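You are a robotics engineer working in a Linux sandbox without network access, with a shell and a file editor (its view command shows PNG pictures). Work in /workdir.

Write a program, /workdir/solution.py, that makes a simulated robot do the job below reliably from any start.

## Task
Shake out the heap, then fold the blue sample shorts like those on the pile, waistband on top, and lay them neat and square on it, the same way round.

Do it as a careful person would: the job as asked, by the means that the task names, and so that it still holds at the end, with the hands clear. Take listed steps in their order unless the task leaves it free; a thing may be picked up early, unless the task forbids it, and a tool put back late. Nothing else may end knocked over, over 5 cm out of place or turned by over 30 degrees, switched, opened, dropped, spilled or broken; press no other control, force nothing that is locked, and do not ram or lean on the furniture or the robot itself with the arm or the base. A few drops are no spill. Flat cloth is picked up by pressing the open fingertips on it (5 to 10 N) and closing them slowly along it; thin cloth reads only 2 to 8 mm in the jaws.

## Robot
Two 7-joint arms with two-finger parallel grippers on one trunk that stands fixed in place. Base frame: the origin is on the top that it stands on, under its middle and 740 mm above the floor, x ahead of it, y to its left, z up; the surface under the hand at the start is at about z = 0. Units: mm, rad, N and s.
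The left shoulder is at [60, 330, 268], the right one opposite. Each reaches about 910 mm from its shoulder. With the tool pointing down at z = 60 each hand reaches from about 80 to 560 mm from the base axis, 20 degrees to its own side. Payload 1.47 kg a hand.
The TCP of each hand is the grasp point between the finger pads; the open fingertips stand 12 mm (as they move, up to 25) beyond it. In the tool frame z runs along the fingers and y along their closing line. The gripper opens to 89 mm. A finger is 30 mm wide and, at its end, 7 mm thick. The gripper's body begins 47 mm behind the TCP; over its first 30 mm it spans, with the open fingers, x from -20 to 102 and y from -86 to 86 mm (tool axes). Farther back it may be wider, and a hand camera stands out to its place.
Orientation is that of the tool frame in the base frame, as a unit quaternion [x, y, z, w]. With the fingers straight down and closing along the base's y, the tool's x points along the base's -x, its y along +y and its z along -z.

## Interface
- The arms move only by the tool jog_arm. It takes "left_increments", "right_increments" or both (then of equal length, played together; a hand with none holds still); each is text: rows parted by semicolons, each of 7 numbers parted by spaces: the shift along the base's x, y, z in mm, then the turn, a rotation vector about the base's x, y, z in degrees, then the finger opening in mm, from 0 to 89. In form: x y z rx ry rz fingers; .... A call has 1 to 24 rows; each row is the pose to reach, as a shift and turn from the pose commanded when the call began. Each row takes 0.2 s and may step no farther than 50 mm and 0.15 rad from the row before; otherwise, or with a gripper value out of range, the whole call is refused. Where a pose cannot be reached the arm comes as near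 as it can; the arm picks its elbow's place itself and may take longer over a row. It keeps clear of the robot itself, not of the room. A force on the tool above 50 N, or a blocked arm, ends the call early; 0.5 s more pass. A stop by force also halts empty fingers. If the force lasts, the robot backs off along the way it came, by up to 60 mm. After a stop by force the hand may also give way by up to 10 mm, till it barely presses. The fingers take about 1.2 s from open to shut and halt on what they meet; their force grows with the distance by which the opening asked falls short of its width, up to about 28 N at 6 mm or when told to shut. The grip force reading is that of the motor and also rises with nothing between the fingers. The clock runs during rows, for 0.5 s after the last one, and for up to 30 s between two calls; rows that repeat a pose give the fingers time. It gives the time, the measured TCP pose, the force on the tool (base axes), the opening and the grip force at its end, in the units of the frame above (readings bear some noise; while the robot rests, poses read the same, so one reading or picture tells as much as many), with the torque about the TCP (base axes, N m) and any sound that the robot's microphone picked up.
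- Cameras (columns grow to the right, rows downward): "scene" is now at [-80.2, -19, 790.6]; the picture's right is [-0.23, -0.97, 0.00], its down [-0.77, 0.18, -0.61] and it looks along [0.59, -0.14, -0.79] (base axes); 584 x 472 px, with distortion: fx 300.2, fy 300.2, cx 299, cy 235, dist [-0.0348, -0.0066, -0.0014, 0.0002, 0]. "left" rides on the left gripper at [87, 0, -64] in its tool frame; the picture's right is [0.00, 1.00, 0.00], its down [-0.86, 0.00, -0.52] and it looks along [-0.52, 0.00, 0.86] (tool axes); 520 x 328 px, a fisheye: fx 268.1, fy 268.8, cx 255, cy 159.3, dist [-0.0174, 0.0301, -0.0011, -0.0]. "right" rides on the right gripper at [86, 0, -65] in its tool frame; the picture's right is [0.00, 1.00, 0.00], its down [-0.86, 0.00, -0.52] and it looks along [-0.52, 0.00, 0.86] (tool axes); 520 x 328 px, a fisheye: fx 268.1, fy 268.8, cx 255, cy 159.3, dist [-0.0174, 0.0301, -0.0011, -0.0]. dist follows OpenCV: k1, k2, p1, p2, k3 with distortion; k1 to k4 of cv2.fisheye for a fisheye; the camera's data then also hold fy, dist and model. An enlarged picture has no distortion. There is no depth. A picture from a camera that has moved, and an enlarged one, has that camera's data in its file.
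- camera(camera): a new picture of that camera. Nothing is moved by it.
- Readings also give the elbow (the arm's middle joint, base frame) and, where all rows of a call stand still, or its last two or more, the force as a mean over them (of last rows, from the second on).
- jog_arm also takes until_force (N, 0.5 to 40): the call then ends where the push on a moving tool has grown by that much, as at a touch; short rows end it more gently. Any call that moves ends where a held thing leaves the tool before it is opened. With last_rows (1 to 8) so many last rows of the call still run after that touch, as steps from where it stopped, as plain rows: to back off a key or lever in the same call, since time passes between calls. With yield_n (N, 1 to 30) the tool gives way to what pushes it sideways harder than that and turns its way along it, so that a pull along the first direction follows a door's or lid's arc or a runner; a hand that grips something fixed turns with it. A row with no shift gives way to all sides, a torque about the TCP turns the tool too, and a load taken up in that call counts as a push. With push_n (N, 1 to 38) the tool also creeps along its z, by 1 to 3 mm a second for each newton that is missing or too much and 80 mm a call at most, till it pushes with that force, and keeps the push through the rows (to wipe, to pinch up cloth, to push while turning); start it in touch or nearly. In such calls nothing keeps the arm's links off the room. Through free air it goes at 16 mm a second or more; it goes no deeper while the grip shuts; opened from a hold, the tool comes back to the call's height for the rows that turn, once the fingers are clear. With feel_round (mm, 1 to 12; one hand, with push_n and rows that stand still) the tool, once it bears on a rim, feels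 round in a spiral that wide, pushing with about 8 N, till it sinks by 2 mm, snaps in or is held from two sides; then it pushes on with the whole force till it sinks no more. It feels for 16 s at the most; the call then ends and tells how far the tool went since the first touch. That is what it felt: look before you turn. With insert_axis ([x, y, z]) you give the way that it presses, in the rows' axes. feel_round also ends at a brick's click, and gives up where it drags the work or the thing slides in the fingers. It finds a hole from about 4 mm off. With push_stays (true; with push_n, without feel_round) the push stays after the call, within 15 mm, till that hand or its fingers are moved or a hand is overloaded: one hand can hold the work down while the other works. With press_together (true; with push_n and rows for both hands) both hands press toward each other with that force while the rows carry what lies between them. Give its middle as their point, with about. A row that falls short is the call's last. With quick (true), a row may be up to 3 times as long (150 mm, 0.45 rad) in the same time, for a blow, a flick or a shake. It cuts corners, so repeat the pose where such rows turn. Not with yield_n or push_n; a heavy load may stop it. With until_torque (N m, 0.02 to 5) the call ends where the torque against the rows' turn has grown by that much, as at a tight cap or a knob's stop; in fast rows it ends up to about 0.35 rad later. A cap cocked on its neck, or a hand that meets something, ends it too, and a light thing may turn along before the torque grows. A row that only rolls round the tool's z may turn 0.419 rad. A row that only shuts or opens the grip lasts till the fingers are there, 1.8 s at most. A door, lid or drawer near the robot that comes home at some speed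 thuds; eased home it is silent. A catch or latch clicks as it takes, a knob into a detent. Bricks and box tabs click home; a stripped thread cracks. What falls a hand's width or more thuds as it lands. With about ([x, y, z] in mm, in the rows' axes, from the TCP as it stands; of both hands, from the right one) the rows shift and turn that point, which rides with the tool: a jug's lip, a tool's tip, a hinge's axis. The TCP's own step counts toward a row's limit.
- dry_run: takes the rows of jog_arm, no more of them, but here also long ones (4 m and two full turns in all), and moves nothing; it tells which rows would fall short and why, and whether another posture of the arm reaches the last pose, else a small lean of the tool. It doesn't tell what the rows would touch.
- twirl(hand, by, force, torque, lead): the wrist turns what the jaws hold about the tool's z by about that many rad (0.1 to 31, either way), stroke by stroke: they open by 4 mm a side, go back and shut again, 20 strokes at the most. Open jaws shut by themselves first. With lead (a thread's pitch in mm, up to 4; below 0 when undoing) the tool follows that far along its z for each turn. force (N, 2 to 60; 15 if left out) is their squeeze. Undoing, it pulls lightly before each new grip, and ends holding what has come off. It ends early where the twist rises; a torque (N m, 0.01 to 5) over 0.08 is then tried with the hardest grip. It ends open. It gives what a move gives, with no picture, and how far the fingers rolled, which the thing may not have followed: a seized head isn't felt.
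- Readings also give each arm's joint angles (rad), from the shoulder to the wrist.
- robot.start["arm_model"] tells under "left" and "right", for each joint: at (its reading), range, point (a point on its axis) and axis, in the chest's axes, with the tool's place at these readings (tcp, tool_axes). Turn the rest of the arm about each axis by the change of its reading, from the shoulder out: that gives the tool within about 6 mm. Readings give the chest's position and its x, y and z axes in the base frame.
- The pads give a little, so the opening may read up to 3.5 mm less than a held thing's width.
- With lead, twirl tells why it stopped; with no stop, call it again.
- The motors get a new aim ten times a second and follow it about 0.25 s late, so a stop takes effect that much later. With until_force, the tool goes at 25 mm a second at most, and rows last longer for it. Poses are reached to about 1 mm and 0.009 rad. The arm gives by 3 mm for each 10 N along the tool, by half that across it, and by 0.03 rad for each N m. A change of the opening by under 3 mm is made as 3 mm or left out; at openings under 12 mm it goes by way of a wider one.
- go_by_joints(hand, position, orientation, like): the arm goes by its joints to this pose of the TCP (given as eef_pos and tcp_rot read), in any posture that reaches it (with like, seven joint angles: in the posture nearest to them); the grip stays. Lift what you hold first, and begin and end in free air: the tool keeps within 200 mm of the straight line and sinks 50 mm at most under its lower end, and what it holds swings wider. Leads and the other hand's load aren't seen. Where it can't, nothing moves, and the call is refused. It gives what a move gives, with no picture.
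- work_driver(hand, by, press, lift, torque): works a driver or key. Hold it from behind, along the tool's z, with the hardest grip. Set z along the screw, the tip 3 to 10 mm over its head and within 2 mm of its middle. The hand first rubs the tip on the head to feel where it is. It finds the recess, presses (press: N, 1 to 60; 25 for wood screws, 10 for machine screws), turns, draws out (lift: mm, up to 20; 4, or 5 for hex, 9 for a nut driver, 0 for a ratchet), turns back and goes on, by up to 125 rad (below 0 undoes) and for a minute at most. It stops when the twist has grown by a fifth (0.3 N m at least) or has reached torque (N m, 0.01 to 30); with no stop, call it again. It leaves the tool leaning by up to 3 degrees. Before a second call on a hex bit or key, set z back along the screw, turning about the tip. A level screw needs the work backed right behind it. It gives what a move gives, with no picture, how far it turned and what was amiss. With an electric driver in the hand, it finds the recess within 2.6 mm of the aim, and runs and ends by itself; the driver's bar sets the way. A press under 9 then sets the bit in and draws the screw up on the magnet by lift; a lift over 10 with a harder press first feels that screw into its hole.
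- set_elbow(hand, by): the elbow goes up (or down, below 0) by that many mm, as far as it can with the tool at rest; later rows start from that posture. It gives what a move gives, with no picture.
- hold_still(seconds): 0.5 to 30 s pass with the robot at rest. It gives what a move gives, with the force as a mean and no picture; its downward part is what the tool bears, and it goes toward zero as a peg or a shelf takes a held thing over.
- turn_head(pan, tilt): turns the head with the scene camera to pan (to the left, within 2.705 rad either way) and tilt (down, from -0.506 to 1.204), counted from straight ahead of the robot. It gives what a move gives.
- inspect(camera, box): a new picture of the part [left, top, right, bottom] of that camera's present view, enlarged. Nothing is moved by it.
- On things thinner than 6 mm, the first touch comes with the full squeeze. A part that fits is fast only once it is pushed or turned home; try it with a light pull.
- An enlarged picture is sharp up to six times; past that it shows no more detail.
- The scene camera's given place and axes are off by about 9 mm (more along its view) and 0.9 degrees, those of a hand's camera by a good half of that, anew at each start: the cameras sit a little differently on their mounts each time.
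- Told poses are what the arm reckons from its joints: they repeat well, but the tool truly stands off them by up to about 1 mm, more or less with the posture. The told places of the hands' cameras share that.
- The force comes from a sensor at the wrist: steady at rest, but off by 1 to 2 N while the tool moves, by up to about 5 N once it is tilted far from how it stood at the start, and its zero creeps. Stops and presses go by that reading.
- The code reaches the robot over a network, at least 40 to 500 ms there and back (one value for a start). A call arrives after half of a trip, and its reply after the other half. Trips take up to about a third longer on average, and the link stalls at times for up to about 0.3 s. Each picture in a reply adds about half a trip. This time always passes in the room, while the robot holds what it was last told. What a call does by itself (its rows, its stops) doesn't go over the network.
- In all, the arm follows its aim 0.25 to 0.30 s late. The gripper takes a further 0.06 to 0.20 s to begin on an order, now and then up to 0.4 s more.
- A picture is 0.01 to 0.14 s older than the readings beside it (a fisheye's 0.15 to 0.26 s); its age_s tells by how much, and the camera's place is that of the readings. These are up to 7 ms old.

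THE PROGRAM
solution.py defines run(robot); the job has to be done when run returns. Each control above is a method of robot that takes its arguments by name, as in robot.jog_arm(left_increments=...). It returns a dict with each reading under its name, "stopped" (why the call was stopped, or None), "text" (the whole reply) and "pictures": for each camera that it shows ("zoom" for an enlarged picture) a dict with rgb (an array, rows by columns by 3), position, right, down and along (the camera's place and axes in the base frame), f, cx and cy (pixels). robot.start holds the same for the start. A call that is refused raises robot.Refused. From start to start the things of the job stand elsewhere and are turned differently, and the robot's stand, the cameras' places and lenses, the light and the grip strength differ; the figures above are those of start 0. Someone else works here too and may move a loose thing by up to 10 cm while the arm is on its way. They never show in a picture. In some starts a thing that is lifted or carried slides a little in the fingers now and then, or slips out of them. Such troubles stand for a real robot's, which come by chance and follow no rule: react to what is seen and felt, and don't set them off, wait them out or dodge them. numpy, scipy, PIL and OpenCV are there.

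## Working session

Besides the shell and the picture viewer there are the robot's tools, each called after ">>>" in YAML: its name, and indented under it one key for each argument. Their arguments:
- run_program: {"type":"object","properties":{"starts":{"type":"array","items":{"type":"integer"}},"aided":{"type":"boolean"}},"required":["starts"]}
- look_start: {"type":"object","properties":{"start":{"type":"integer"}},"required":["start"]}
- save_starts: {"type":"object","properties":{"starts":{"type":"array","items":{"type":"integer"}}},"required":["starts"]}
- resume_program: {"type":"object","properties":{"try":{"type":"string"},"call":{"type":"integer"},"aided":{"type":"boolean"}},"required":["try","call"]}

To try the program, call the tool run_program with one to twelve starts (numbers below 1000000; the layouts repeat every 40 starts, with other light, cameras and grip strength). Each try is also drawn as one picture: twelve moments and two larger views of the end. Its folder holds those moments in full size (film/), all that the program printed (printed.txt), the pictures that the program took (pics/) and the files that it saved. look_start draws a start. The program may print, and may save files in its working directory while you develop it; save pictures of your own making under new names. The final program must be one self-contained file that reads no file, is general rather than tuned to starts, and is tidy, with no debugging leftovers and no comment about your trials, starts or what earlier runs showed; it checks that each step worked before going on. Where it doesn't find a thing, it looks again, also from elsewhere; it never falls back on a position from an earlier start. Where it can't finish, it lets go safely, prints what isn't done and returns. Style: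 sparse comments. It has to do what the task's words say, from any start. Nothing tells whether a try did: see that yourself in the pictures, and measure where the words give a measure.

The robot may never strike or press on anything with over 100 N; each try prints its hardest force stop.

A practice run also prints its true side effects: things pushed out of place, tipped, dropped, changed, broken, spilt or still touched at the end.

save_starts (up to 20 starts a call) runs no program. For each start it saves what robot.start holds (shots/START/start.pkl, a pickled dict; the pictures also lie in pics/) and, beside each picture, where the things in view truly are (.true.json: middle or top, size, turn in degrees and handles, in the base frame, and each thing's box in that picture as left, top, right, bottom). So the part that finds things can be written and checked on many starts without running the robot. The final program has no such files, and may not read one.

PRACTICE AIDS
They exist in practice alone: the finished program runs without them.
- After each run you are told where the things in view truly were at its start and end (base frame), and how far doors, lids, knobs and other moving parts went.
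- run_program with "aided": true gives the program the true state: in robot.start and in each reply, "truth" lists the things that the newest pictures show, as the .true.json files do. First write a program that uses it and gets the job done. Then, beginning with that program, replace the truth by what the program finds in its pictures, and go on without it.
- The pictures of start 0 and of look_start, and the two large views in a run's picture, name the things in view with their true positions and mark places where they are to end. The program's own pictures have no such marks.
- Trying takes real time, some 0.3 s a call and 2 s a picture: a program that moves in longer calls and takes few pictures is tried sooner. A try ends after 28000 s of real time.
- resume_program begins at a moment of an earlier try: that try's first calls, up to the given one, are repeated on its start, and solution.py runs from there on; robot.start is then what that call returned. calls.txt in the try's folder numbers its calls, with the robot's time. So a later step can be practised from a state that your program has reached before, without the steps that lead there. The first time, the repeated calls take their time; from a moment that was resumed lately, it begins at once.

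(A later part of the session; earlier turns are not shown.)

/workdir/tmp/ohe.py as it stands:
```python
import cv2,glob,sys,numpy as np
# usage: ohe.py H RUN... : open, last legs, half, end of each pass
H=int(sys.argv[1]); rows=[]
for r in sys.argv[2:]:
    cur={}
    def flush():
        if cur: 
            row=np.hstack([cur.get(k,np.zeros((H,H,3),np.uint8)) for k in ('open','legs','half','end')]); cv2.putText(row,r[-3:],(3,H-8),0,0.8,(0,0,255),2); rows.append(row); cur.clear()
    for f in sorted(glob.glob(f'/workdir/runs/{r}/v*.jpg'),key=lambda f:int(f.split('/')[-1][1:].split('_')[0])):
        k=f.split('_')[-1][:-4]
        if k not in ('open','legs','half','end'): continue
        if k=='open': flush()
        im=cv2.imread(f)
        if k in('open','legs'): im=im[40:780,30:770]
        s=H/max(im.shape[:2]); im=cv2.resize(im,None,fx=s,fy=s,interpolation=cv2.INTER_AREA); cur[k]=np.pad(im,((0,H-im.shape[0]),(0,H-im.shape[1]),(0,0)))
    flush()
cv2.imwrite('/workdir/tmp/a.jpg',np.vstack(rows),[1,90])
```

```bash
cd /workdir && cat src/b_vision.py
```

```text
# ---------------------------------------------------------------- seeing

CELL, FINE = 2.0, 0.8
AXES = ('right', 'down', 'along')
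GAZES = ((-0.3, 0.98), (-0.65, 0.95), (0.25, 0.98))
MAP_LOW = np.array([-200., -700.])
MAP_XY = np.stack(np.mgrid[:560, :650], -1) * CELL + MAP_LOW


def project(cam, points):
    d = np.asarray(points, float) - cam['position']
    x, y, z = (d @ cam[axis] for axis in AXES)
    k = cam.get('dist')
    if cam.get('model') == 'fisheye':
        r = np.hypot(x, y) + 1e-9
        t = np.arctan2(r, z)
        bent = t * np.polyval([*k[3::-1], 1], t * t) / r
        a, b, seen = x * bent, y * bent, t < 1.3
    else:
        a, b = x / np.maximum(z, 1), y / np.maximum(z, 1)
        r2 = a * a + b * b
        seen = (z > 1) & (r2 < 3)
        if k is not None:
            g = 1 + r2 * (k[0] + r2 * (k[1] + r2 * k[4]))
            a, b = (a * g + 2 * k[2] * a * b + k[3] * (r2 + 2 * a * a),
                    b * g + 2 * k[3] * a * b + k[2] * (r2 + 2 * b * b))
    uv = np.stack([cam['f'] * a + cam['cx'], cam.get('fy', cam['f']) * b + cam['cy']], -1)
    return np.where(seen[..., None], uv, -1e4)


def sample(cam, image, points, outside=0.):
    """The image's values at a 2-d array of points in space."""
    uv = project(cam, points).astype(np.float32)
    return cv2.remap(image.astype(np.float32), uv[..., 0], uv[..., 1], cv2.INTER_LINEAR,
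                     borderValue=(outside,) * 4)


def from_above(cam, mask, z):
    return sample(cam, mask, np.dstack([MAP_XY, np.full(MAP_XY.shape[:2], z)])) > 0.5


def remounted(cam, fix):
    """The camera turned by fix[:3] (rad) and shifted by fix[3:]."""
    turn = Rot.from_rotvec(fix[:3])
    axes = {axis: turn.apply(np.array(cam[axis], float)) for axis in AXES}
    return {**cam, **axes, 'position': cam['position'] + fix[3:]}


def chroma(cam):
    rgb = cv2.GaussianBlur(cam['rgb'].astype(np.float32), (0, 0), 1.0) + 3
    return np.log(rgb[..., [0, 2]] / rgb[..., [1]])


def table_colour(cam):
    near = np.stack(np.mgrid[-50:400:5, -250:200:5, 0:1], -1)[:, :, 0]
    values = sample(cam, chroma(cam), near, np.nan).reshape(-1, 2)
    values = values[np.isfinite(values).all(1) & (values.sum(1) < -0.08) & (values[:, 0] < 0.03)]
    return np.median(values, 0)


def colours(cam, tint):
    """Masks of blue cloth, bare table and red cloth, told by their hue relative to the table's."""
    red, blue = np.moveaxis(chroma(cam) - tint, -1, 0)
    cool = red < 0.06
    return cool & (blue > 0.115), cool & (blue <= 0.115), (red > 0.45) & (blue > -0.27)


def disc(radius):
    n = 2 * int(round(radius / CELL)) + 1
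    return cv2.getStructuringElement(cv2.MORPH_ELLIPSE, (n, n))


def largest(mask):
    mask = cv2.morphologyEx(mask.astype(np.uint8), cv2.MORPH_OPEN, disc(2))
    mask = cv2.morphologyEx(mask, cv2.MORPH_CLOSE, disc(4))
    count, labels, stats, _ = cv2.connectedComponentsWithStats(mask)
    return labels == 1 + np.argmax(stats[1:, 4]) if count > 1 else mask > 0


def outline(mask):
    """The outer contour, anticlockwise from above, in the base frame."""
    contours, _ = cv2.findContours(mask.astype(np.uint8), cv2.RETR_EXTERNAL, cv2.CHAIN_APPROX_NONE)
    return max(contours, key=cv2.contourArea)[:, 0, ::-1] * CELL + MAP_LOW


def polygon_mask(corners):
    image = np.zeros(MAP_XY.shape[:2], np.uint8)
    cv2.fillPoly(image, [np.round((corners[:, :2] - MAP_LOW) / CELL * 8)[:, ::-1].astype(np.int32)], 1, shift=3)
    return image > 0


def depth_map(mask):
    """Distance to the mask's edge in mm, positive inside."""
    inside, outside = (cv2.distanceTransform(m.astype(np.uint8), cv2.DIST_L2, 5) for m in (mask, ~mask))
    return (inside - outside - np.where(mask, 0.5, -0.5)) * CELL


def lookup(image, points, cell=CELL):
    ij = (np.asarray(points)[..., :2] - MAP_LOW) / cell
    return map_coordinates(image, ij.reshape(-1, 2).T, float, order=1, mode='nearest').reshape(ij.shape[:-1])


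def lowest_sight(cam, tint, top):
    """The lowest end of what hangs from top, seen by a hand's camera from the side and put in the plane y = top's.

    In the shade its hue fades, but it is much darker than the room behind it."""
    drop, x = np.mgrid[-130:110:1., -200:201:1.]
    plane = np.dstack([top[0] + x, top[1] + 0 * x, cam['position'][2] - drop])
    grey = cv2.GaussianBlur(np.log(cam['rgb'].sum(-1, dtype=np.float32) + 10), (0, 0), 1)
    behind = cv2.morphologyEx(grey, cv2.MORPH_CLOSE, np.ones((121, 121)))
    shaded = (grey < behind - 0.65) & (chroma(cam)[..., 0] - tint[0] < 0.4)
    blue, dark = (sample(cam, mask, plane) > 0.5 for mask in (colours(cam, tint)[0], shaded))
    mask = cv2.morphologyEx((blue | dark & (drop < 35)).astype(np.uint8), cv2.MORPH_OPEN, disc(5))
    count, labels = cv2.connectedComponents(mask)
    votes = np.bincount(labels[blue & (np.abs(x) < 110) & (drop < -40)], minlength=count)
    votes[0] = 0
    if votes.max() < 100:
        return None
    cloth = (votes > 0.2 * votes.max())[labels]
    bottom = drop[cloth].max()
    ends = cv2.connectedComponents((cloth & (drop > bottom - 9)).astype(np.uint8))[1]
    return at(plane[ends == ends[cloth & (drop == bottom)][0]].mean(0), cam['position'][2] - bottom)


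def meeting_point(rays):
    """The point nearest to lines given as (point, direction)."""
    across = [np.eye(3) - np.outer(direction, direction) for _, direction in rays]
    return np.linalg.solve(sum(across), sum(a @ point for a, (point, _) in zip(across, rays)))


def finger_offset(cam, position, rotation, width):
    """How far, in pixels, the dark fingertips lie from where the camera's data put them."""
    def fingers(back, grow):
        image = np.zeros(cam['rgb'].shape[:2], np.uint8)
        for side in (-1, 1):
            box = [(x, side * y, z) for x in (-15 - grow, 15 + grow) for z in (back, 12 + grow)
                   for y in (width / 2 - grow, width / 2 + 7 + grow)]
            uv = project(cam, position + rotation.apply(box))
            cv2.fillConvexPoly(image, cv2.convexHull((uv * 16).astype(np.int32)), 1, shift=4)
        return image > 0

    inside = fingers(-8, 0)
    around = fingers(0, 4) & ~fingers(-30, 0)
    if not inside.any() or not around.any():
        return None
    kernel = (around / around.sum() - inside / inside.sum()).astype(np.float32)
    rows, cols = np.nonzero(kernel)
    top, left = rows.min(), cols.min()
    grey = cv2.GaussianBlur(cam['rgb'].max(-1).astype(np.float32), (0, 0), 1)
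    light = np.clip(grey / np.percentile(grey, 2), 1.5, 3)
    score = cv2.matchTemplate(light, kernel[top:rows.max() + 1, left:cols.max() + 1], cv2.TM_CCORR)
    row, col = np.unravel_index(np.argmax(score), score.shape)
    return np.array([col - left, row - top], float) if score[row, col] > 0.6 else None


def mount_error(sightings):
    """The turn and shift of the head camera that best explain where known points were seen."""
    def misfit(fix):
        errors = [(project(remounted(cam, fix), p) - uv) * np.linalg.norm(p - cam['position']) / cam['f']
                  for cam, p, uv in sightings]
        return np.concatenate([*errors, fix[:3] / 0.016, fix[3:] / 9])

    fix = np.zeros(6)
    for loss in ('soft_l1', 'cauchy'):
        fix = least_squares(misfit, fix, loss=loss, f_scale=2, x_scale=[0.01] * 3 + [10] * 3).x
    return fix


class Table(Frame):
    """Origin at the far right corner, x along the far edge, y toward the wall behind."""

    def __init__(self, top):
        edge = outline(top)

        def fit(yaw):
            xy = Frame((0, 0), yaw).local(edge)
            low = np.percentile(xy, 3, axis=0)
            return (np.abs(xy - low) < 3).sum(), yaw, low

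        _, yaw, low = max(map(fit, np.arange(60, 165, 0.5)), key=lambda found: found[0])
        super().__init__(Frame((0, 0), yaw).world(low), yaw)
        self.wall = self.local(edge)[:, 1].max()


# Outline of folded shorts seen from above: x toward the side seams, y toward the waistband.
FOLDED = np.array([(-124, -109), (97, -109), (113, -82), (124, 46), (108, 48), (108, 57), (41, 59),
                   (28, 81), (28, 113), (-127, 113)], float)

# Outlines of the shorts halved and open: x from the waistband down the legs, y from the centre seam.
HALF = np.array([(0, 0), (0, 150), (222, 219), (375, 255), (400, 55), (240, 0)], float)
WHOLE = np.vstack([HALF[1:], HALF[-2:0:-1] * [1, -1]])
OPEN_AREA = 147000.


def along_polygon(corners, step=6):
    ends = np.roll(corners, -1, 0)
    return np.concatenate([np.linspace(a, b, max(1, int(gap(a, b) / step)), endpoint=False)
                           for a, b in zip(corners, ends)])


def fit_outline(mask, corners, frames, hidden=None):
    """The frame, near the best of those given, in which the mask matches the polygon, and the misfit in mm."""
    depth = np.minimum(np.abs(depth_map(mask)), 25)
    if hidden is not None:
        depth[depth_map(hidden) > -8] = 6
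    edge = along_polygon(corners)

    def misfit(pose):
        return float(lookup(depth, Frame(pose[:2], pose[2]).world(edge)).mean())

    pose = min((np.array([*f.origin[:2], f.yaw]) for f in frames), key=misfit)
    best = minimize(misfit, pose, method='Nelder-Mead',
                    options={'initial_simplex': np.vstack([pose, pose + np.diag([8, 8, 4])])})
    return Frame(best.x[:2], best.x[2]), best.fun


def frames_over(mask, corners, yaws):
    """Frames that put the polygon's middle on that of the mask."""
    middle, own = MAP_XY[mask].mean(0), MAP_XY[polygon_mask(corners)].mean(0)
    return [Frame(middle - Frame((0, 0), yaw).world(own)[:2], yaw) for yaw in yaws]


class Stitches:
    """The cloth's surface at FINE mm a pixel, for finding the thin dark lines of its seams."""

    def __init__(self, tiles, surface, mask):
        low, high = np.argwhere(mask).min(0), np.argwhere(mask).max(0) + 1

        def refined(image):
            part = image[low[0]:high[0], low[1]:high[1]].astype(np.float32)
            return cv2.resize(part, None, fx=CELL / FINE, fy=CELL / FINE)

        points, self.inside = refined(surface), refined(depth_map(mask) > 3)
        self.corner = MAP_LOW + low * CELL - (CELL - FINE) / 2
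        self.grey, best = np.zeros((2, *self.inside.shape), np.float32)
        for cam in tiles:
            grey = np.log(cam['rgb'].sum(-1, dtype=np.float32) + 10)
            value = sample(cam, grey - cv2.GaussianBlur(grey, (0, 0), 12), points)
            uv = project(cam, points)
            border = np.minimum(uv, grey.shape[::-1] - uv).min(-1)
            self.grey, best = np.where(border > best, value, self.grey), np.maximum(border, best)

    def lines(self, frame, low, size):
        """Over a rectangle of the frame: how dark the lines along its y are, and how steep the shading across them."""
        offset = (frame.point(*low)[:2] - self.corner) / FINE
        warp = np.column_stack([frame.y[:2], frame.x[:2], offset])[::-1]
        grey, inside = (cv2.warpAffine(image, warp, (int(size[1] / FINE), int(size[0] / FINE)),
                                       flags=cv2.INTER_LINEAR | cv2.WARP_INVERSE_MAP)
                        for image in (self.grey, self.inside))
        grey = cv2.GaussianBlur(grey, (0, 0), sigmaX=6 / FINE, sigmaY=1)
        before, after = np.roll(grey, 3, 0), np.roll(grey, -3, 0)
        return np.clip(np.minimum(before, after) - grey, 0, 0.05) * inside, np.abs(after - before)

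    def waistband(self):
        """Points of the waistband's edge, told by a single seam beside a double one, and their outward ways."""
        size = np.hypot(*self.grey.shape) * FINE
        middle = self.corner + np.array(self.grey.shape) * FINE / 2
        points, outward = [], []
        for yaw in range(0, 180, 10):
            frame = Frame(middle, yaw)
            dip, slope = (image[:, ::5] for image in self.lines(frame, (-size / 2,) * 2, (size,) * 2))
            wide = maximum_filter1d(dip, 3, axis=0)
            for scale in np.outer((1, -1), (0.72, 0.86, 1, 1.15)).ravel():
                second, between, single, behind = (round(mm * scale / FINE) for mm in (6, 13.5, 21, -11))
                seams = np.minimum.reduce([dip / 1.5, np.roll(wide, second, 0), 1.3 * np.roll(wide, single, 0)])
                clutter = (0.15 * np.maximum(np.roll(slope, between, 0), np.roll(slope, behind, 0))
                           + 0.5 * np.roll(wide, between, 0))
                found = np.argwhere(seams - clutter > 0.008) * [FINE, 5 * FINE] - size / 2
                points.append(frame.world(found - [34 * scale, 0])[:, :2])
                outward.append(np.tile(-np.sign(scale) * frame.x[:2], (len(found), 1)))
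        return np.vstack(points), np.vstack(outward)

    def centre_seam(self, frame):
        """The frame shifted along its y and turned so that its x runs on the centre seam, or None."""
        best = (0.012, None)
        for turn in range(-16, 17, 2):
            across = Frame(frame.origin, frame.yaw + turn + 90)
            dip = self.lines(across, (-50, -145), (100, 100))[0]
            dip = np.median([part.mean(1) for part in np.array_split(dip, 4, axis=1)], 0)
            if dip.max() > best[0]:
                best = dip.max(), Frame(across.point(np.argmax(dip) * FINE - 50, 0), frame.yaw + turn)
        log('seam', round(best[0], 4), best[1] and frame.local(best[1].origin))  # DEV
        return best[1]


class Shape:
    """The blue cloth on a surface, which is given as the point in space for each map cell."""

    def __init__(self, mask, surface, tiles):
        self.mask, self.cells, self.edge = mask, MAP_XY[mask], outline(mask)
        self.share = len(self.cells) * CELL ** 2 / OPEN_AREA
        round_ = disc(36).astype(np.float32)
        kernels = (round_, *(round_ * (np.indices(round_.shape) - len(round_) // 2)))
        fill, *pull = (lookup(cv2.filter2D(mask.astype(np.float32), -1, (k / round_.sum()).astype(np.float32)),
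                              self.edge) for k in kernels)
        self.fill, self.inward = fill, unit(np.column_stack(pull))
        self.corners = np.nonzero((fill == minimum_filter1d(fill, 31, mode='wrap')) & (fill < 0.43))[0]
        self.stitches = Stitches(tiles, surface, mask)
        self.waist, outward = self.stitches.waistband()
        near = [np.linalg.norm(self.edge[:, None] - self.waist - gape * outward, axis=-1) < 17 for gape in (0, 16)]
        self.band = ((near[0] | near[1]) & (self.inward @ outward.T < -0.3)).sum(1) >= 7
        self.surface, self.tiles = surface, tiles  # DEV

    def corner(self, near, reach=45):
        """The sharpest place on the outline within reach of a point."""
        distance = np.linalg.norm(self.edge - near[:2], axis=1)
        if distance.min() > reach:
            raise Retry('a corner is not where it should be')
        return self.edge[np.argmin(self.fill + distance / 1000 + (distance > reach))]

    def crossing(self, frame, y):
        """The least x at which the cloth lies on a line of the frame."""
        xs = np.arange(-60., 100.)
        return xs[np.argmax(lookup(self.mask, frame.world(np.column_stack([xs, np.full(len(xs), y)]))) > 0.5)]

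    def waistband(self, expected):
        """The two corners, anticlockwise, between which the outline is the waistband, or None.

        Less evidence will do on that part of the outline where it is expected."""
        count, best = len(self.edge), (0, None)
        for ends in map(list, permutations(self.corners, 2)):
            stretch = (ends[0] + np.arange((ends[1] - ends[0]) % count)) % count
            length, banded, dull = gap(*self.edge[ends]), self.band[stretch].mean(), self.fill[ends]
            bulge = Frame(self.edge[ends[0]], heading(np.diff(self.edge[ends], axis=0)[0])).local(self.edge[stretch])[:, 1]
            likely = expected[ends].all() and banded > 0.12 and np.ptp(bulge) < 75
            sure = banded > 0.6 and dull.max() < 0.385 and np.ptp(bulge) < 45
            if 215 < length < 330 and len(stretch) * CELL < 1.25 * length and (likely or sure):
                score = len(stretch) * banded + 200 * (0.86 - dull.sum())
                best = max(best, (score, ends), key=lambda found: found[0])
        return best[1] and self.edge[best[1]]

    def inner_hems(self, frame, joint=None):
        """The inner hem corners of the left and the right leg; twice the same point if the legs meet at the joint."""
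        x, y = frame.local(self.edge).T
        notch = np.nonzero((x > 170) & (np.abs(y) < 60))[0]
        if not len(notch):
            raise Retry('the legs do not lie flat')
        crotch = notch[np.argmin(x[notch])]
        walks = ((crotch + side * np.arange(100)) % len(x) for side in (1, -1))
        hems = np.array([walk[np.argmax(x[walk] - side * y[walk])] for walk, side in zip(walks, (1, -1))])
        if self.fill[crotch] > 0.57 and x[hems].min() - x[crotch] > 30:
            return self.edge[hems]
        if joint is None:
            raise Retry('one leg lies over the other')
        hem = notch[np.argmin(np.abs(y[notch] - frame.local(joint)[1]))]
        return self.edge[[hem, hem]]


class Eye:
    """The head camera, corrected by where it sees the robot's own fingers."""

    def __init__(self, robot):
        self.robot, self.fix, self.sightings, self.told = robot, np.zeros(6), [], None
        self.turn(*GAZES[0])
        self.tint = table_colour(self.told)

    def turn(self, pan, tilt):
        self.robot.turn_head(pan=pan, tilt=tilt)
        before, self.told = self.told, self.robot.camera(camera='scene')['pictures']['scene']
        if before:
            old, new = (np.array([cam[axis] for axis in AXES]) for cam in (before, self.told))
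            self.fix = (self.fix.reshape(2, 3) @ old.T @ new).ravel()

    def whole(self):
        return remounted(self.robot.camera(camera='scene')['pictures']['scene'], self.fix)

    def close_up(self, points, margin=0):
        uv = project(remounted(self.told, self.fix), points)
        size = np.array(self.told['rgb'].shape[1::-1]) - 1
        low = np.clip(uv.min(0) - margin, 0, size - 40)
        high = np.clip(uv.max(0) + margin, low + 40, size)
        reply = self.robot.inspect(camera='scene', box=[int(v) for v in (*low, *high)])
        log_truth(reply)  # DEV
        return remounted(reply['pictures']['zoom'], self.fix)

    def tiles(self, points, zoom=4.5):
        """Close-ups that between them show the points."""
        cam = remounted(self.told, self.fix)
        uv = project(cam, points)
        low, size = uv.min(0), np.ptp(uv, axis=0) + 1
        counts = np.ceil(size * zoom / cam['rgb'].shape[1::-1])
        tile = ((uv - low) / size * counts).astype(int)
        return [self.close_up(points[(tile == t).all(1)], 5) for t in np.unique(tile, axis=0)]

    def shape(self, surface, allowed, thickness=0):
        """The blue cloth within the allowed part of the map, or None."""
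        cam = self.close_up(surface[::10, ::10][allowed[::10, ::10]])
        blue = colours(cam, self.tint)[0]
        for lift in {-thickness / 2, thickness / 2}:
            allowed = allowed & (sample(cam, blue, surface + lift * UP) > 0.5)
        mask = largest(allowed)
        if mask.sum() * CELL ** 2 < 0.06 * OPEN_AREA:
            return None
        Shape.cam = cam  # DEV
        return Shape(mask, surface, self.tiles(surface[mask][::20]))

    def sight_fingers(self, position, rotation, width):
        across, down = self.told['right'], self.told['down']
        cam = self.close_up([position - 110 * across - 90 * down, position + 110 * across + 90 * down])
        offset = finger_offset(cam, position, rotation, width)
        if offset is not None:
            tips = position + rotation.apply([0, 0, 6])
            self.sightings.append((cam, tips, project(cam, tips) + offset))

    def calibrate(self):
        self.fix = mount_error(self.sightings)
        self.hand_tints = {hand: table_colour(self.from_hand(hand)) for hand in HANDS}

    def from_hand(self, hand):
        reply = self.robot.camera(camera=hand)
        log_truth(reply)  # DEV
        return reply['pictures'][hand]

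    def sight_tip(self, hand, top):
        """The place of a hand's camera, and the middle of the swing of the hanging tip that it sees, or None."""
        sights = []
        for _ in range(4):
            cam = self.from_hand(hand)
            sights.append(lowest_sight(cam, self.hand_tints[hand], top))
            _VIEWS.append((cam, _TRUTH[0], sights[-1]))  # DEV
            if sights[-1] is None:
                return cam['position'], None
            if abs(sights[0][2] - cam['position'][2]) > 22:
                break
            time.sleep(0.08)
        return cam['position'], (np.min(sights, 0) + np.max(sights, 0) + np.mean(sights, 0)) / 3
```

```bash
cd /workdir && cat src/d_room.py src/dev.py; cat tmp/sum.sh tmp/x6.py
```

```text
# ---------------------------------------------------------------- choosing places

PILE_TOP = 38.
LOW = 33            # height of the hands when they put cloth down
BOARD = np.array([(-140, -130), (140, -130), (140, 130), (-140, 130)], float)


def crowding(left, right):
    """A cost for how near the two forearms come, seen from above, with the hands at these places."""
    back, higher = np.array([0, 70, 140, 210, 300, 390]), np.array([0, 0, 0, 0, 30, 30])
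    arms = [p[..., None, :] + back[:, None] * unit(SHOULDER[hand][:2] - p)[..., None, :]
            for hand, p in zip(HANDS, (left, right))]
    distance = np.linalg.norm(arms[0][..., None, :] - arms[1][..., None, :, :], axis=-1)
    least = (distance + higher + higher[:, None]).min((-1, -2))
    return np.maximum(0, 175 - least) ** 2 / 30 + np.maximum(0, 130 - least) ** 2


def crowding_parked(hand, points):
    places = {hand: points, OTHER[hand]: PARKED[OTHER[hand]][:2]}
    return crowding(places['left'], places['right'])


def scatter(corners):
    """Points spread evenly over a polygon."""
    return MAP_XY[::18, ::18][polygon_mask(corners)[::18, ::18]]


class Room:
    """Where on the table there is space, and how hard each hand has to lean to get there."""
    STEP = 40

    def __init__(self, arms, bare, pile):
        self.arms, self.efforts = arms, {}
        xy = arms.table.local(MAP_XY)
        top = (xy > 0).all(-1) & (xy[..., 1] < arms.table.wall)
        self.top = depth_map(top)
        self.view = (self.top > -40) & (MAP_XY[..., 0] > 30) & (np.abs(MAP_XY[..., 1] + 60) < 500)
        self.bare = depth_map(top & self.view & bare & ~polygon_mask(pile.world(BOARD)))
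        self.pile = depth_map(polygon_mask(pile.world(FOLDED)))
        self.even = np.maximum(self.bare, self.pile - 10)
        self.ground = PILE_TOP * np.clip(1 + self.pile / 45, 0, 1)

    def effort(self, hand, z, points):
        z = 50 * round(z / 50)
        if (hand, z) not in self.efforts:
            stride = int(self.STEP / CELL)
            grid = MAP_XY[::stride, ::stride]
            self.efforts[hand, z] = self.arms.strain(hand, np.dstack([grid, np.full(grid.shape[:2], z)]))
        return lookup(self.efforts[hand, z], points, self.STEP)

    def on_ground(self, xy, z=0.):
        return at(xy, lookup(self.ground, at(xy, 0)) + z)

    def raised(self, place, station):
        """The station, higher by the pile's height where a hand is near the pile."""
        return {hand: (x, y, z + PILE_TOP * np.clip(lookup(self.pile, place.point(x, y)) / 30 + 3.3, 0, 1))
                for hand, (x, y, z) in station.items()}

    def off_edges(self, spots, ways):
        """The spots, moved along their ways to where the ground is even, and how far they moved."""
        shift = 12 * np.argmin([self.edge_cost(spots + 12 * k * ways, 30) + 8 * k for k in range(5)], 0)
        return spots + shift[:, None] * ways, shift

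    def edge_cost(self, points, margin):
        return np.maximum(0, margin - lookup(self.even, points)) ** 2 / 15 + 15 * (lookup(self.pile, points) > 0)

    def pinch_cost(self, hand, points, margin=30):
        return self.edge_cost(points, margin) + self.effort(hand, 0, points) ** 2 / 15

    def lone_cost(self, hand, points):
        return self.pinch_cost(hand, points) + crowding_parked(hand, points)

    def pair_cost(self, left, right, margin=30):
        return self.pinch_cost('left', left, margin) + self.pinch_cost('right', right, margin) + crowding(left, right)

    def cost(self, origins, yaw, cloth=(), pairs=(), grips=(), holds=(), under=(), bare=(), beyond=()):
        def spots(xy):
            return origins + Frame((0, 0), yaw).world(xy[:2])[:2]

        total = np.zeros(origins.shape[:-1])
        if len(cloth):
            points = np.array([spots(xy) for xy in cloth])
            overhang = np.clip(0.5 - lookup(self.top, points) / 50, 0, 1).mean(0)
            total += (60 * overhang) ** 2 + (400 * np.maximum(0, overhang - 0.08)) ** 2
            total += 160 * (lookup(self.bare, points) < 0).mean(0)
        for xy in under:
            total += np.maximum(0, 180 - lookup(self.top, spots(xy))) / 3 + 10 * (lookup(self.bare, spots(xy)) < 100)
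        for xy in bare:
            total += np.clip(25 - lookup(self.bare, spots(xy)), 0, 70) ** 2 / 30
        for xy in beyond:
            total += np.maximum(0, lookup(self.top, spots(xy))) ** 2 / 10
        for pair in pairs:
            a, b = map(spots, pair)
            wish = np.minimum(self.pair_cost(a, b, 55), self.pair_cost(b, a, 55))
            total += np.minimum(wish, 12 * np.sqrt(wish))
        if len(grips):
            total += self.pair_cost(*map(spots, grips), 45)
        for station in holds:
            if len(station) == 2:
                total += crowding(*(spots(station[hand]) for hand in HANDS))
            for hand, (*xy, z) in station.items():
                effort = self.effort(hand, z, spots(xy))
                if len(station) == 1:
                    total += crowding_parked(hand, spots(xy))
                if z <= LOW:
                    total += np.maximum(0, 20 - lookup(self.top, spots(xy))) ** 2 / 5
                total += effort ** 2 / 100 + np.maximum(0, effort - 40) ** 2 / 3
        return total

    def arrange(self, options, near=None):
        """Picks among (tag, yaw, surcharge, needs) the cheapest, and its frame.

        needs lists, in that frame: points of lying cloth; points to be pinched next, by either hand (pairs) or by
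        left and right (grips); stations {hand: (x, y, z)} on the way (holds); and points that should be well
        inside the table (under), on its bare top (bare) or off it (beyond)."""
        origins = np.stack(np.mgrid[130:800:15, -500:150:15], -1).astype(float)
        best = (np.inf,)
        for tag, yaw, surcharge, needs in options:
            total = self.cost(origins, yaw, **needs) + surcharge
            if near:
                total += np.linalg.norm(origins - near, axis=-1) / 20
            if total.min() < best[0]:
                best = total.min(), tag, Frame(origins.reshape(-1, 2)[np.argmin(total)], yaw)
        log('arrange', round(best[0]), str(best[1])[:3], best[2].origin, best[2].yaw)  # DEV
        return best[1:]


import time as _time
np.set_printoptions(precision=0, suppress=True, linewidth=250)
_T0 = _time.time()
_N = [0]
_TRUTH = [None]
def log(*a):
    with open('log.txt', 'a') as f: print(*a, file=f)
def log_truth(r):
    for t in r.get('truth', []):
        if 'blue' in t['name']:
            _TRUTH[0] = t
            log('   truth', 'open', t.get('lies_open'), 'top', t.get('top_z'), 'corners', np.array(t['own_corners']).astype(int).tolist(), 'neck', t.get('neck'))
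def log_jog(a, goals):
    r = a.last
    for h, (p, q, w) in goals.items():
        f, l = a.stance(h)
        log(h[0], 't%.1f' % r['clock'], p, 'err', a.position(h) - p, 'face', round(f), l[:2], 'F', a.force(h), 'w', a.width(h), 'g', r[h + '_grip_force'],
            'q', ' '.join('%.1f' % v for v in r[h + '_joint angles']), 'el%d' % (a.table.local(r[h + '_elbow'])[1] - a.table.wall) if a.table else '', '%ds' % (_time.time() - _T0))
    ex = [l for l in r['text'].split('\n') if not l.startswith(('left_', 'right_', 'chest', 'head', 'clock', 'left joints', 'right joints', 'stops so', 'hardest', 'truth'))]
    if ex: log('   ', str(ex)[:300])
def held(arms):
    t = arms.last.get('truth') or []
    t = [x for x in t if 'blue' in x['name']] or [_TRUTH[0]]
    if not t[0]: return '??'
    c = np.array(t[0]['own_corners']); out = ''
    for h in HANDS:
        d = np.linalg.norm(c - arms.position(h), axis=1)
        out += 'HHWW'[np.argmin(d)] if d.min() < 60 else '-'
    return out
def to_map(shape, p):
    S = shape.surface[::2, ::2]; d = np.linalg.norm(project(shape.cam, S) - project(shape.cam, np.array(p, float)), axis=-1)
    return MAP_XY[::2, ::2].reshape(-1, 2)[np.argmin(d)]
def snap_shape(shape, name, marks=(), arms=None, lines=()):
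    hang = np.ptp(shape.surface[..., 2]) > 200
    S = cv2.resize(shape.surface.astype(np.float32), None, fx=2, fy=2)
    im = sample(shape.cam, shape.cam['rgb'], S)[..., ::-1]
    im = np.clip(im * 150 / max(60, np.percentile(im[im > 0], 80)), 0, 255).astype(np.uint8).copy()
    px = lambda p: (int(p[1] - MAP_LOW[1]), int(p[0] - MAP_LOW[0]))
    for p, b in zip(shape.edge, shape.band): cv2.circle(im, px(p), 2 if b else 0, (0, 255, 0) if b else (255, 255, 255), -1)
    for p in shape.waist: cv2.circle(im, px(p), 1, (0, 160, 0), -1)
    for p in marks: cv2.circle(im, px(p), 7, (0, 255, 255), 2)
    for l in lines: cv2.polylines(im, [np.array([px(p) for p in l])], True, (255, 255, 0), 1)
    t = _TRUTH[0]; text = name + ' area %.2f' % (shape.share)
    if t:
        for i, p in enumerate(t['own_corners']): cv2.circle(im, px(to_map(shape, p)), 5, (0, 0, 255) if i < 2 else (255, 0, 255), -1)
        text += ' x ' + ' '.join('%d' % ((np.array(p) - shape.surface[0, 0]) @ unit(np.cross(shape.surface[0, 0] - shape.surface[9, 0], shape.surface[0, 0] - shape.surface[0, 9]))) for p in t['own_corners']) if hang else ' open %.2f top %d' % (t['lies_open'], t['top_z'])
    im = (im[60:860, 300:1100][:, ::-1] if hang else im[200:1000, 200:1000][::-1, ::-1]).copy()
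    cv2.putText(im, text, (5, 75), 0, 1.2, (0, 255, 255), 3)
    if arms: cv2.putText(im, 'span %d %s w %.1f %.1f' % (arms.span(), held(arms), arms.width('left'), arms.width('right')), (5, 120), 0, 1.2, (0, 255, 255), 3)
    _N[0] += 1
    cv2.imwrite('v%02d_%s.jpg' % (_N[0], name), im)
    import pickle
    enc = lambda c: {**c, 'rgb': cv2.imencode('.png', c['rgb'])[1]}
    pickle.dump({'cam': enc(shape.cam), 'tiles': [enc(c) for c in shape.tiles], 'truth': t, 'surface': shape.surface[::4, ::4].astype(np.float32), 'mask': np.packbits(shape.mask)}, open('v%02d_%s.pkl' % (_N[0], name), 'wb'))

def save_job(job):
    import pickle
    pickle.dump({'fix': job.eye.fix, 'tint': job.eye.tint, 'told': job.eye.told, 'cam': job.cam0}, open('job.pkl', 'wb'))
def restore(robot, folder, fix=None):
    import pickle, json, glob, os
    job = Job(robot); job.arms.last = robot.hold_still(seconds=0.5); eye = job.eye = Eye.__new__(Eye); eye.robot = robot
    folder = '/workdir/runs/' + folder
    if fix is None:
        d = pickle.load(open(folder + '/job.pkl', 'rb')); eye.fix, eye.tint, eye.told, cam = d['fix'], d['tint'], d['told'], d['cam']
    else:
        def load(p):
            c = {k: (np.array(v) if isinstance(v, list) else v) for k, v in json.load(open(p[:-4] + '.json')).items()}; c['rgb'] = cv2.imread(p)[:, :, ::-1]; return c
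        fs = sorted(glob.glob(folder + '/pics/*scene.png')); eye.told = load(fs[1]); eye.tint = table_colour(eye.told)
        eye.fix = np.array([*np.radians(np.array(fix[:3]) / 10), *fix[3:]]); cam = remounted(load(fs[2]), eye.fix)
    eye.whole = lambda: cam; job.survey(); del eye.whole
    job.arms.opening = {h: 0 if job.arms.width(h) < 15 else job.arms.width(h) for h in HANDS}
    return job
def photo(job, name, points=None, margin=40):
    cam = job.eye.close_up(np.array(points), margin) if points is not None else job.eye.whole()
    _N[0] += 1
    cv2.imwrite('v%02d_%s.jpg' % (_N[0], name), cam['rgb'][..., ::-1])
_CALLS = [0]; _LIMIT = [330]; _STOP = []; _V = [0]
class Counted:
    def __init__(self, robot): self._r = robot
    def __getattr__(self, name):
        v = getattr(self._r, name)
        if name in ('start', 'Refused'): return v
        def call(**k):
            _CALLS[0] += 1
            return v(**k)
        return call


def snap_packet(job, shape, name='end'):
    pile = job.pile; g = np.stack(np.mgrid[-190:190:0.6, -190:190:0.6], -1)[::-1, ::-1].transpose(1, 0, 2)
    S = pile.world(g, 53); im = sample(shape.cam, shape.cam['rgb'], S)[::-1, :, ::-1]
    im = np.clip(im * 170 / np.percentile(im, 85), 0, 255).astype(np.uint8).copy()
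    px = lambda q: (int((190 - q[0]) / 0.6), int((190 + q[1]) / 0.6))
    cv2.polylines(im, [np.array([px(q) for q in FOLDED])], True, (255, 255, 0), 1)
    for q in pile.local(shape.edge): cv2.circle(im, px(q), 0, (255, 255, 255), -1)
    for q in pile.local(shape.waist)[::3]: cv2.circle(im, px(q), 1, (0, 200, 0), -1)
    xy = pile.local(shape.cells); t = _TRUTH[0]; text = 'box %s %s' % (xy.min(0), xy.max(0))
    log('end', text)
    if t:
        for q in pile.local(t['corners']): cv2.circle(im, px(q), 4, (0, 255, 255), -1)
        for i, q in enumerate(pile.local(t['own_corners'])): cv2.circle(im, px(q), 4, (0, 0, 255) if i < 2 else (255, 0, 255), -1)
        text += ' top %d' % t['top_z']
        f = lambda k: np.round(np.column_stack([pile.local(t[k]), np.array(t[k])[:, 2]])).astype(int).tolist()
        log('end true corners', f('corners'), 'own', f('own_corners'), 'neck', pile.local(t['neck']), 'top', t['top_z'], 'open', t['lies_open'])
    cv2.putText(im, text, (5, 50), 0, 0.8, (0, 255, 255), 2)
    _N[0] += 1
    cv2.imwrite('v%02d_%s.jpg' % (_N[0], name), im)
    import pickle
    enc = lambda c: {**c, 'rgb': cv2.imencode('.png', c['rgb'])[1]}
    pickle.dump({'cam': enc(shape.cam), 'tiles': [enc(c) for c in shape.tiles], 'truth': t, 'surface': shape.surface[::4, ::4].astype(np.float32), 'mask': np.packbits(shape.mask), 'pile': (pile.origin, pile.yaw)}, open('v%02d_%s.pkl' % (_N[0], name), 'wb'))
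def hand_photo(job, hand, name):
    r = job.robot.camera(camera=hand); _N[0] += 1
    cv2.imwrite('v%02d_%s.jpg' % (_N[0], name), r['pictures'][hand]['rgb'][..., ::-1])
def snap_half(job, frame, name='half', shape=None):
    shape = shape or job.lying()
    frame, misfit = fit_outline(shape.mask, HALF, frames_over(shape.mask, HALF, frame.yaw + np.arange(-30, 31, 5)))
    g = np.stack(np.mgrid[-50:450:0.9, -60:320:0.9], -1)
    im = sample(shape.cam, shape.cam['rgb'], frame.world(g, 10))[::-1, ::-1, ::-1]
    im = np.clip(im * 170 / np.percentile(im, 85), 0, 255).astype(np.uint8).copy()
    px = lambda q: (int((320 - q[1]) / 0.9), int((450 - q[0]) / 0.9))
    cv2.polylines(im, [np.array([px(q) for q in HALF])], True, (255, 255, 0), 1)
    t = _TRUTH[0]; text = 'fit %.1f' % misfit
    if t:
        for i, q in enumerate(frame.local(t['own_corners'])): cv2.circle(im, px(q), 4, (0, 0, 255) if i < 2 else (255, 0, 255), -1)
        text += ' top %d' % t['top_z']
        log('half', text, np.round(np.column_stack([frame.local(t['own_corners']), np.array(t['own_corners'])[:, 2]])).astype(int).tolist())
    cv2.putText(im, text, (5, 45), 0, 0.8, (0, 255, 255), 2)
    _N[0] += 1
    cv2.imwrite('v%02d_%s.jpg' % (_N[0], name), im)
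    import pickle
    enc = lambda c: {**c, 'rgb': cv2.imencode('.png', c['rgb'])[1]}
    pickle.dump({'cam': enc(shape.cam), 'tiles': [enc(c) for c in shape.tiles], 'truth': t, 'surface': shape.surface[::4, ::4].astype(np.float32), 'mask': np.packbits(shape.mask), 'frame': (frame.origin, frame.yaw)}, open('v%02d_%s.pkl' % (_N[0], name), 'wb'))
    return shape, frame

def snap_hang(job):
    arms = job.arms; hands = arms.shut()
    if len(hands) == 2: place = arms.middle()
    else:
        p = arms.position(hands[0]); place = Frame(p, heading(p - job.eye.told['position']))
    depth, y = np.mgrid[-80:620:1., 350:-350:-1.][..., None]
    surface = place.origin + y * place.y + (arms.position(hands[0])[2] - depth) * UP
    cam = job.eye.close_up(surface[::20, ::20].reshape(-1, 3))
    im = sample(cam, cam['rgb'], surface)[..., ::-1]
    im = np.pad(np.clip(im * 150 / max(60, np.percentile(im[im > 0], 60)), 0, 255).astype(np.uint8), ((40, 60), (50, 50), (0, 0)))
    t = _TRUTH[0]; text = held(arms) + (' %d' % arms.span() if len(hands) == 2 else '')
    if t:
        d = arms.position(hands[0])[2] - np.array(t['own_corners'])[:, 2]; text += ' ' + ' '.join('%d' % v for v in d)
    log('HANG', text)
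    cv2.putText(im, text, (55, 85), 0, 1.2, (0, 255, 255), 3)
    _N[0] += 1
    cv2.imwrite('v%02d_hang.jpg' % _N[0], im)

_VIEWS = []
def save_views(job, holder, tip):
    import pickle
    enc = lambda c: {**c, 'rgb': cv2.imencode('.jpg', c['rgb'], [1, 96])[1]}
    _N[0] += 1; top = job.arms.position(holder); views = _VIEWS[:]; _VIEWS.clear()
    pickle.dump({'views': [(enc(c), t) for c, t, s in views], 'sights': [s for c, t, s in views], 'top': top, 'holder': holder, 'tip': tip, 'tint': job.eye.tint, 'hand_tints': job.eye.hand_tints}, open('v%02d_tip.pkl' % _N[0], 'wb'))
    if tip is None or not _TRUTH[0]: return log('TIP', tip)
    cs = [np.array(t['own_corners']) for _, t, s in views if t][-8:]
    if not cs: return
    c = np.mean(cs, 0); k = np.argmin(c[:, 2])
    log('TIP', holder, 'views', len(views), 'L', round(top[2] - tip[2]), 'est-true', 'HHWW'[k], tip - c[k], 'off', (c[k] - top)[:2], 'second', 'HHWW'[np.argsort(c[:, 2])[1]], c[np.argsort(c[:, 2])[1]] - c[k], 'swing', np.ptp(np.array(cs)[:, k], axis=0))
#!/bin/bash
# one-line story of each try of a batch
cd /workdir
for d in $(ls -d runs/$1_start* | sort -t t -k3 -n); do echo "== $d"; grep -E "^(STEP|RETRY|take|HANG|lay |variant|BLOCKED|widths|hem|band|half |end box|packet|CATCH|BOTTOM)" $d/log.txt | sed -E 's/np.int64//g; s/[()]//g; s/STEP open_out after call ([0-9]+) t ([0-9]+)\.[0-9]/o\2/; s/STEP ([a-z]+) after call ([0-9]+) t ([0-9]+)\.[0-9]/\U\1\E@\2 t\3/; s/take share //; s/^lay .*/lay/; s/^(HANG ..).*/\1/; s/HANG //; s/CATCH ([0-9]+) w ([0-9.]+) g.*/c\2/; s/BOTTOM/B/; s/, / /g; s/ \[0 0\]//; s/ +/ /g; s/\.\]/]/g; s/\. / /g; s/\[ /[/g' | tr '\n' ';' | sed 's/;/; /g'; echo; done
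_LIMIT[0] = 270
_inspect = Job.inspect
def inspect(self, *a):
    r = _inspect(self, *a)
    arms, pile = self.arms, self.pile
    if arms.last['clock'] > 290: return r
    for spots in ([(-95, 85), (-45, 90), (0, 85)], [(-90, -80), (0, -85), (70, -85)]):
        hand = min(HANDS, key=lambda h: self.room.pinch_cost(h, pile.point(*spots[1])[:2]))
        face = easy_face(hand, pile.point(*spots[1]), pile.yaw)
        arms.come_down({hand: (pile.point(*spots[0], 70), face, 0)})
        for s in spots:
            arms.move({hand: [(pile.point(*s, z), None, None, 0) for z in (95, 68)]})
            arms.press({hand: [0] * 5})
            log('PAT', s, arms.position(hand)[2])
            arms.move({hand: [(pile.point(*s, 95), None, None, 0)]})
        arms.park([hand])
        snap_packet(self, self.packet(), 'pat')
    return r
Job.inspect = inspect
```

```bash
cd /workdir && tmp/sum.sh 037; python3 tmp/ohe.py 400 037_start132 037_start135 037_start136 037_start137 037_start138
```

```text
== runs/037_start132
o16; take one 0.29; --; c3.9; -W; B 288 [110 145 180 200 205]; -W; RETRY the cloth slipped out of the fingers; o65; take one 0.23; W-; c2.9; WH; B 468 [180 175 180 495 515]; -H; c0.0; c2.1; HH; B 500 [340 325 320 320 310]; lay; o158; take waist 0.68 264 side -1; WW; lay; HALVE@147 t195; band 311; hems [393 394] [28 -25]; hems [390 390] [3 3]; hem 387; widths waist 4.7 legs 3.9; STACK@176 t247; half misfit 4.5 astray 19; half fit 4.5 top 33 [[390 238 4] [381 232 18] [10 134 29] [13 139 3]]; half width 210 widest 233 slant 8.0; INSPECT@193 t282; end box [-121 -123] [122 114]; packet [-9 8 -8 -1] misfit 6.4 astray 11 turn -1.0; end box [-121 -123] [120 115]; end box [-122 -120] [120 114]; 
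== runs/037_start133
o17; take one 0.28; --; c4.8; H-; B 455 [210 205 185 165 135]; H-; c2.8; HH; B 507 [325 305 310 310 340]; lay; o97; take waist 0.70 255 side -1; WW; lay; HALVE@92 t134; band 327; hems [330 336] [23 -27]; hems [329 329] [16 16]; RETRY the legs do not lie flat; o153; take one 0.91; H-; c2.5; HH; B 543 [285 315 345 350 295]; lay; o209; take waist 0.50 255 side -1; W-; lay; HALVE@169 t252; band 354; RETRY the shorts do not lie flat; o257; take one 0.64; H-; c2.5; HH; B 553 [265 325 345 365 365]; lay; o318; 
== runs/037_start134
o19; take one 0.29; --; c4.0; -W; B 281 [125 150 180 205 220]; -W; RETRY the cloth slipped out of the fingers; o87; 
== runs/037_start135
o19; take one 0.29; --; c2.4; -H; B 220 [115 175 185 190 200]; -H; c3.3; HH; B 481 [395 400 400 395 385]; H-; c2.9; HH; B 473 [240 270 250 215 175]; -H; c2.4; HH; B 472 [390 390 400 400 385]; HH; c2.4; HH; B 500 [370 375 380 390 370]; lay; o204; take waist 0.57 252 side -1; WW; lay; HALVE@166 t248; band 298; hems [370 382] [14 -24]; hems [377 377] [9 9]; hem 377; widths waist 7.9 legs 4.4; STACK@193 t296; half misfit 5.0 astray 19; half fit 5.0 top 37 [[386 237 16] [389 226 2] [18 147 2] [8 147 29]]; half width 216 widest 230 slant 8.8; INSPECT@206 t327; end box [-128 -120] [121 111]; packet [-2 5 -8 -4] misfit 3.8 astray 3 turn -4.1; 
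== runs/037_start136
o17; take one 0.29; -W; c2.3; HW; B 365 [245 220 200 180 150]; H-; c3.6; HH; B 462 [335 350 365 375 395]; -H; c2.3; HH; B 478 [325 325 300 300 310]; H-; c3.6; HH; B 509 [350 350 350 350 340]; lay; o152; take waist 0.67 254 side -1; -W; lay; HALVE@138 t191; band 307; RETRY the shorts do not lie flat; o196; take one 0.83; H-; c1.6; HH; B 548 [340 335 340 365 355]; lay; o262; take waist 0.60 253 side -1; WW; lay; HALVE@207 t300; band 306; hems [385 393] [26 -47]; hems [386 386] [20 20]; hem 384; widths waist 7.2 legs 4.0; STACK@235 t351; half misfit 5.3 astray 24; half fit 5.3 top 37 [[397 215 2] [382 238 8] [5 134 35] [13 145 1]]; half width 214 widest 232 slant 8.2; INSPECT@249 t381; end box [-112 -128] [143 114]; packet [-18 13 14 -1] misfit 3.0 astray 6 turn -4.4; RETRY the folded shorts are not square with the pile; o386; 
== runs/037_start137
o19; take one 0.30; --; c2.7; HH; B 451 [160 200 230 245 230]; -H; c3.5; HH; B 485 [475 465 455 465 465]; H-; c2.7; HH; B 493 [485 475 465 470 465]; lay; o142; take waist 0.63 240 side -1; WW; lay; HALVE@116 t191; band 292; hems [373 372] [26 -28]; hems [369 369] [9 9]; hem 369; widths waist 8.9 legs 4.1; STACK@143 t240; half misfit 5.6 astray 28; half fit 5.6 top 43 [[386 238 13] [389 216 2] [9 139 3] [5 142 35]]; half width 218 widest 236 slant 7.0; INSPECT@158 t279; end box [-130 -113] [121 109]; packet [1 -2 -9 -6] misfit 3.3 astray 10 turn -0.0; end box [-131 -113] [119 111]; end box [-130 -114] [118 109]; 
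== runs/037_start138
o20; take one 0.28; -W; c2.7; HW; B 367 [280 250 205 170 130]; H-; c1.9; HH; B 488 [360 360 360 360 360]; -H; c4.2; HH; B 469 [375 380 385 400 420]; H-; c2.3; HH; B 502 [345 370 390 420 445]; lay; o178; take waist 0.74 257 side -1; WW; lay; HALVE@139 t221; band 286; hems [391 392] [25 -27]; hems [387 387] [8 8]; hem 387; widths waist 4.6 legs 4.2; STACK@166 t270; half misfit 4.9 astray 26; half fit 4.9 top 36 [[394 234 4] [384 228 17] [11 141 31] [11 137 9]]; half width 212 widest 226 slant 9.7; INSPECT@182 t303; end box [-128 -123] [119 105]; packet [-1 8 -11 -10] misfit 6.4 astray 14 turn -3.3; RETRY the fold is not neat; o310; 
== runs/037_start139
o17; take one 0.28; --; c3.0; -H; B 440 [120 175 215 265 240]; -H; c3.3; HH; B 486 [405 360 365 390 395]; H-; c2.2; HH; B 512 [310 310 330 360 330]; lay; o126; take waist 0.75 260 side -1; WW; lay; HALVE@114 t168; band 313; hems [388 375] [13 -27]; hems [383 383] [-4 -4]; hem 383; widths waist 9.2 legs 4.1; STACK@142 t215; half misfit 5.5 astray 22; half fit 5.5 top 37 [[387 224 2] [382 237 13] [8 146 37] [4 136 9]]; half width 219 widest 233 slant 8.0; INSPECT@156 t244; end box [-129 -121] [127 115]; packet [-1 6 -3 0] misfit 3.2 astray 10 turn -5.5; end box [-129 -120] [126 116]; end box [-129 -120] [124 116]; 
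== runs/037_start140
o19; take one 0.28; --; c2.7; -H; B 444 [135 190 230 280 250]; -H; c2.7; HH; B 506 [440 410 410 440 455]; lay; o112; take waist 0.61 261 side -1; WW; lay; HALVE@94 t155; band 302; hems [391 389] [34 -34]; hems [386 386] [16 16]; hem 384; widths waist 7.6 legs 4.2; STACK@122 t208; half misfit 5.0 astray 24; half fit 5.0 top 35 [[383 232 7] [383 240 28] [19 150 35] [3 137 8]]; half width 214 widest 238 slant 6.6; INSPECT@136 t240; end box [-130 -116] [121 106]; packet [0 1 -9 -9] misfit 6.2 astray 14 turn -2.3; RETRY the fold is not neat; o247; take one 0.35; --; c2.7; -H; B 270 [120 140 150 160 150]; 
== runs/037_start141
o16; take one 0.28; --; c4.3; -W; B 367 [285 290 290 285 285]; -W; c2.3; HW; B 439 [275 305 325 345 230]; H-; c2.6; HH; B 476 [350 335 330 330 340]; -H; c2.3; HH; B 501 [380 345 335 320 320]; lay; o138; take waist 0.70 262 side -1; WW; lay; HALVE@141 t182; band 304; hems [385 376] [13 -23]; hems [380 380] [-5 -5]; hem 380; widths waist 7.9 legs 4.0; STACK@168 t226; half misfit 5.3 astray 22; half fit 5.3 top 35 [[386 226 1] [383 246 19] [16 147 35] [9 138 8]]; half width 206 widest 223 slant 10.0; INSPECT@183 t261; end box [-130 -122] [137 107]; packet [0 7 7 -8] misfit 5.9 astray 14 turn -4.7; RETRY the fold is not neat; o265; take one 0.36; --; c3.3; -H; B 278 [155 145 140 125 120]; 
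== runs/037_start142
o18; take one 0.29; --; c3.1; -H; B 211 [125 135 155 160 220]; -H; c2.3; HH; B 539 [145 170 200 220 255]; H-; c2.3; HH; B 474 [360 355 355 370 380]; -H; c2.3; HH; B 477 [360 335 330 340 340]; H-; c3.1; HH; B 475 [375 365 360 355 340]; -H; c3.1; HH; B 491 [350 350 360 375 395]; lay; o219; take waist 0.52 244 side -1; WW; lay; HALVE@187 t258; band 278; hems [374 372] [4 -28]; hems [373 373] [-9 -9]; hem 373; widths waist 5.9 legs 4.3; STACK@214 t307; half misfit 5.9 astray 21; half fit 5.9 top 42 [[391 233 30] [397 224 6] [8 143 12] [16 145 38]]; half width 223 widest 245 slant 4.6; INSPECT@228 t338; end box [-126 -118] [114 109]; packet [-3 3 -15 -6] misfit 4.6 astray 4 turn -0.9; 
== runs/037_start143
o18; take one 0.28; --; c0.0; c0.8; c0.8; RETRY the hanging tip could not be caught; o106; take one 0.26; --; c2.9; H-; B 311 [310 300 295 270 230]; H-; c8.7; HH; B 490 [385 385 385 380 365]; lay; o190; take waist 0.67 250 side -1; WW; lay; HALVE@157 t228; band 300; hems [374 371] [27 -29]; hems [369 369] [18 18]; hem 368; widths waist 8.0 legs 4.0; STACK@185 t282; half misfit 4.3 astray 23; half fit 4.3 top 56 [[378 239 8] [383 219 3] [8 144 2] [24 122 52]]; half width 212 widest 235 slant 7.3; INSPECT@199 t314; end box [-127 -113] [123 107]; packet [-2 -2 -6 -8] misfit 4.1 astray 13 turn -0.2; 
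```

View /workdir/tmp/a.jpg

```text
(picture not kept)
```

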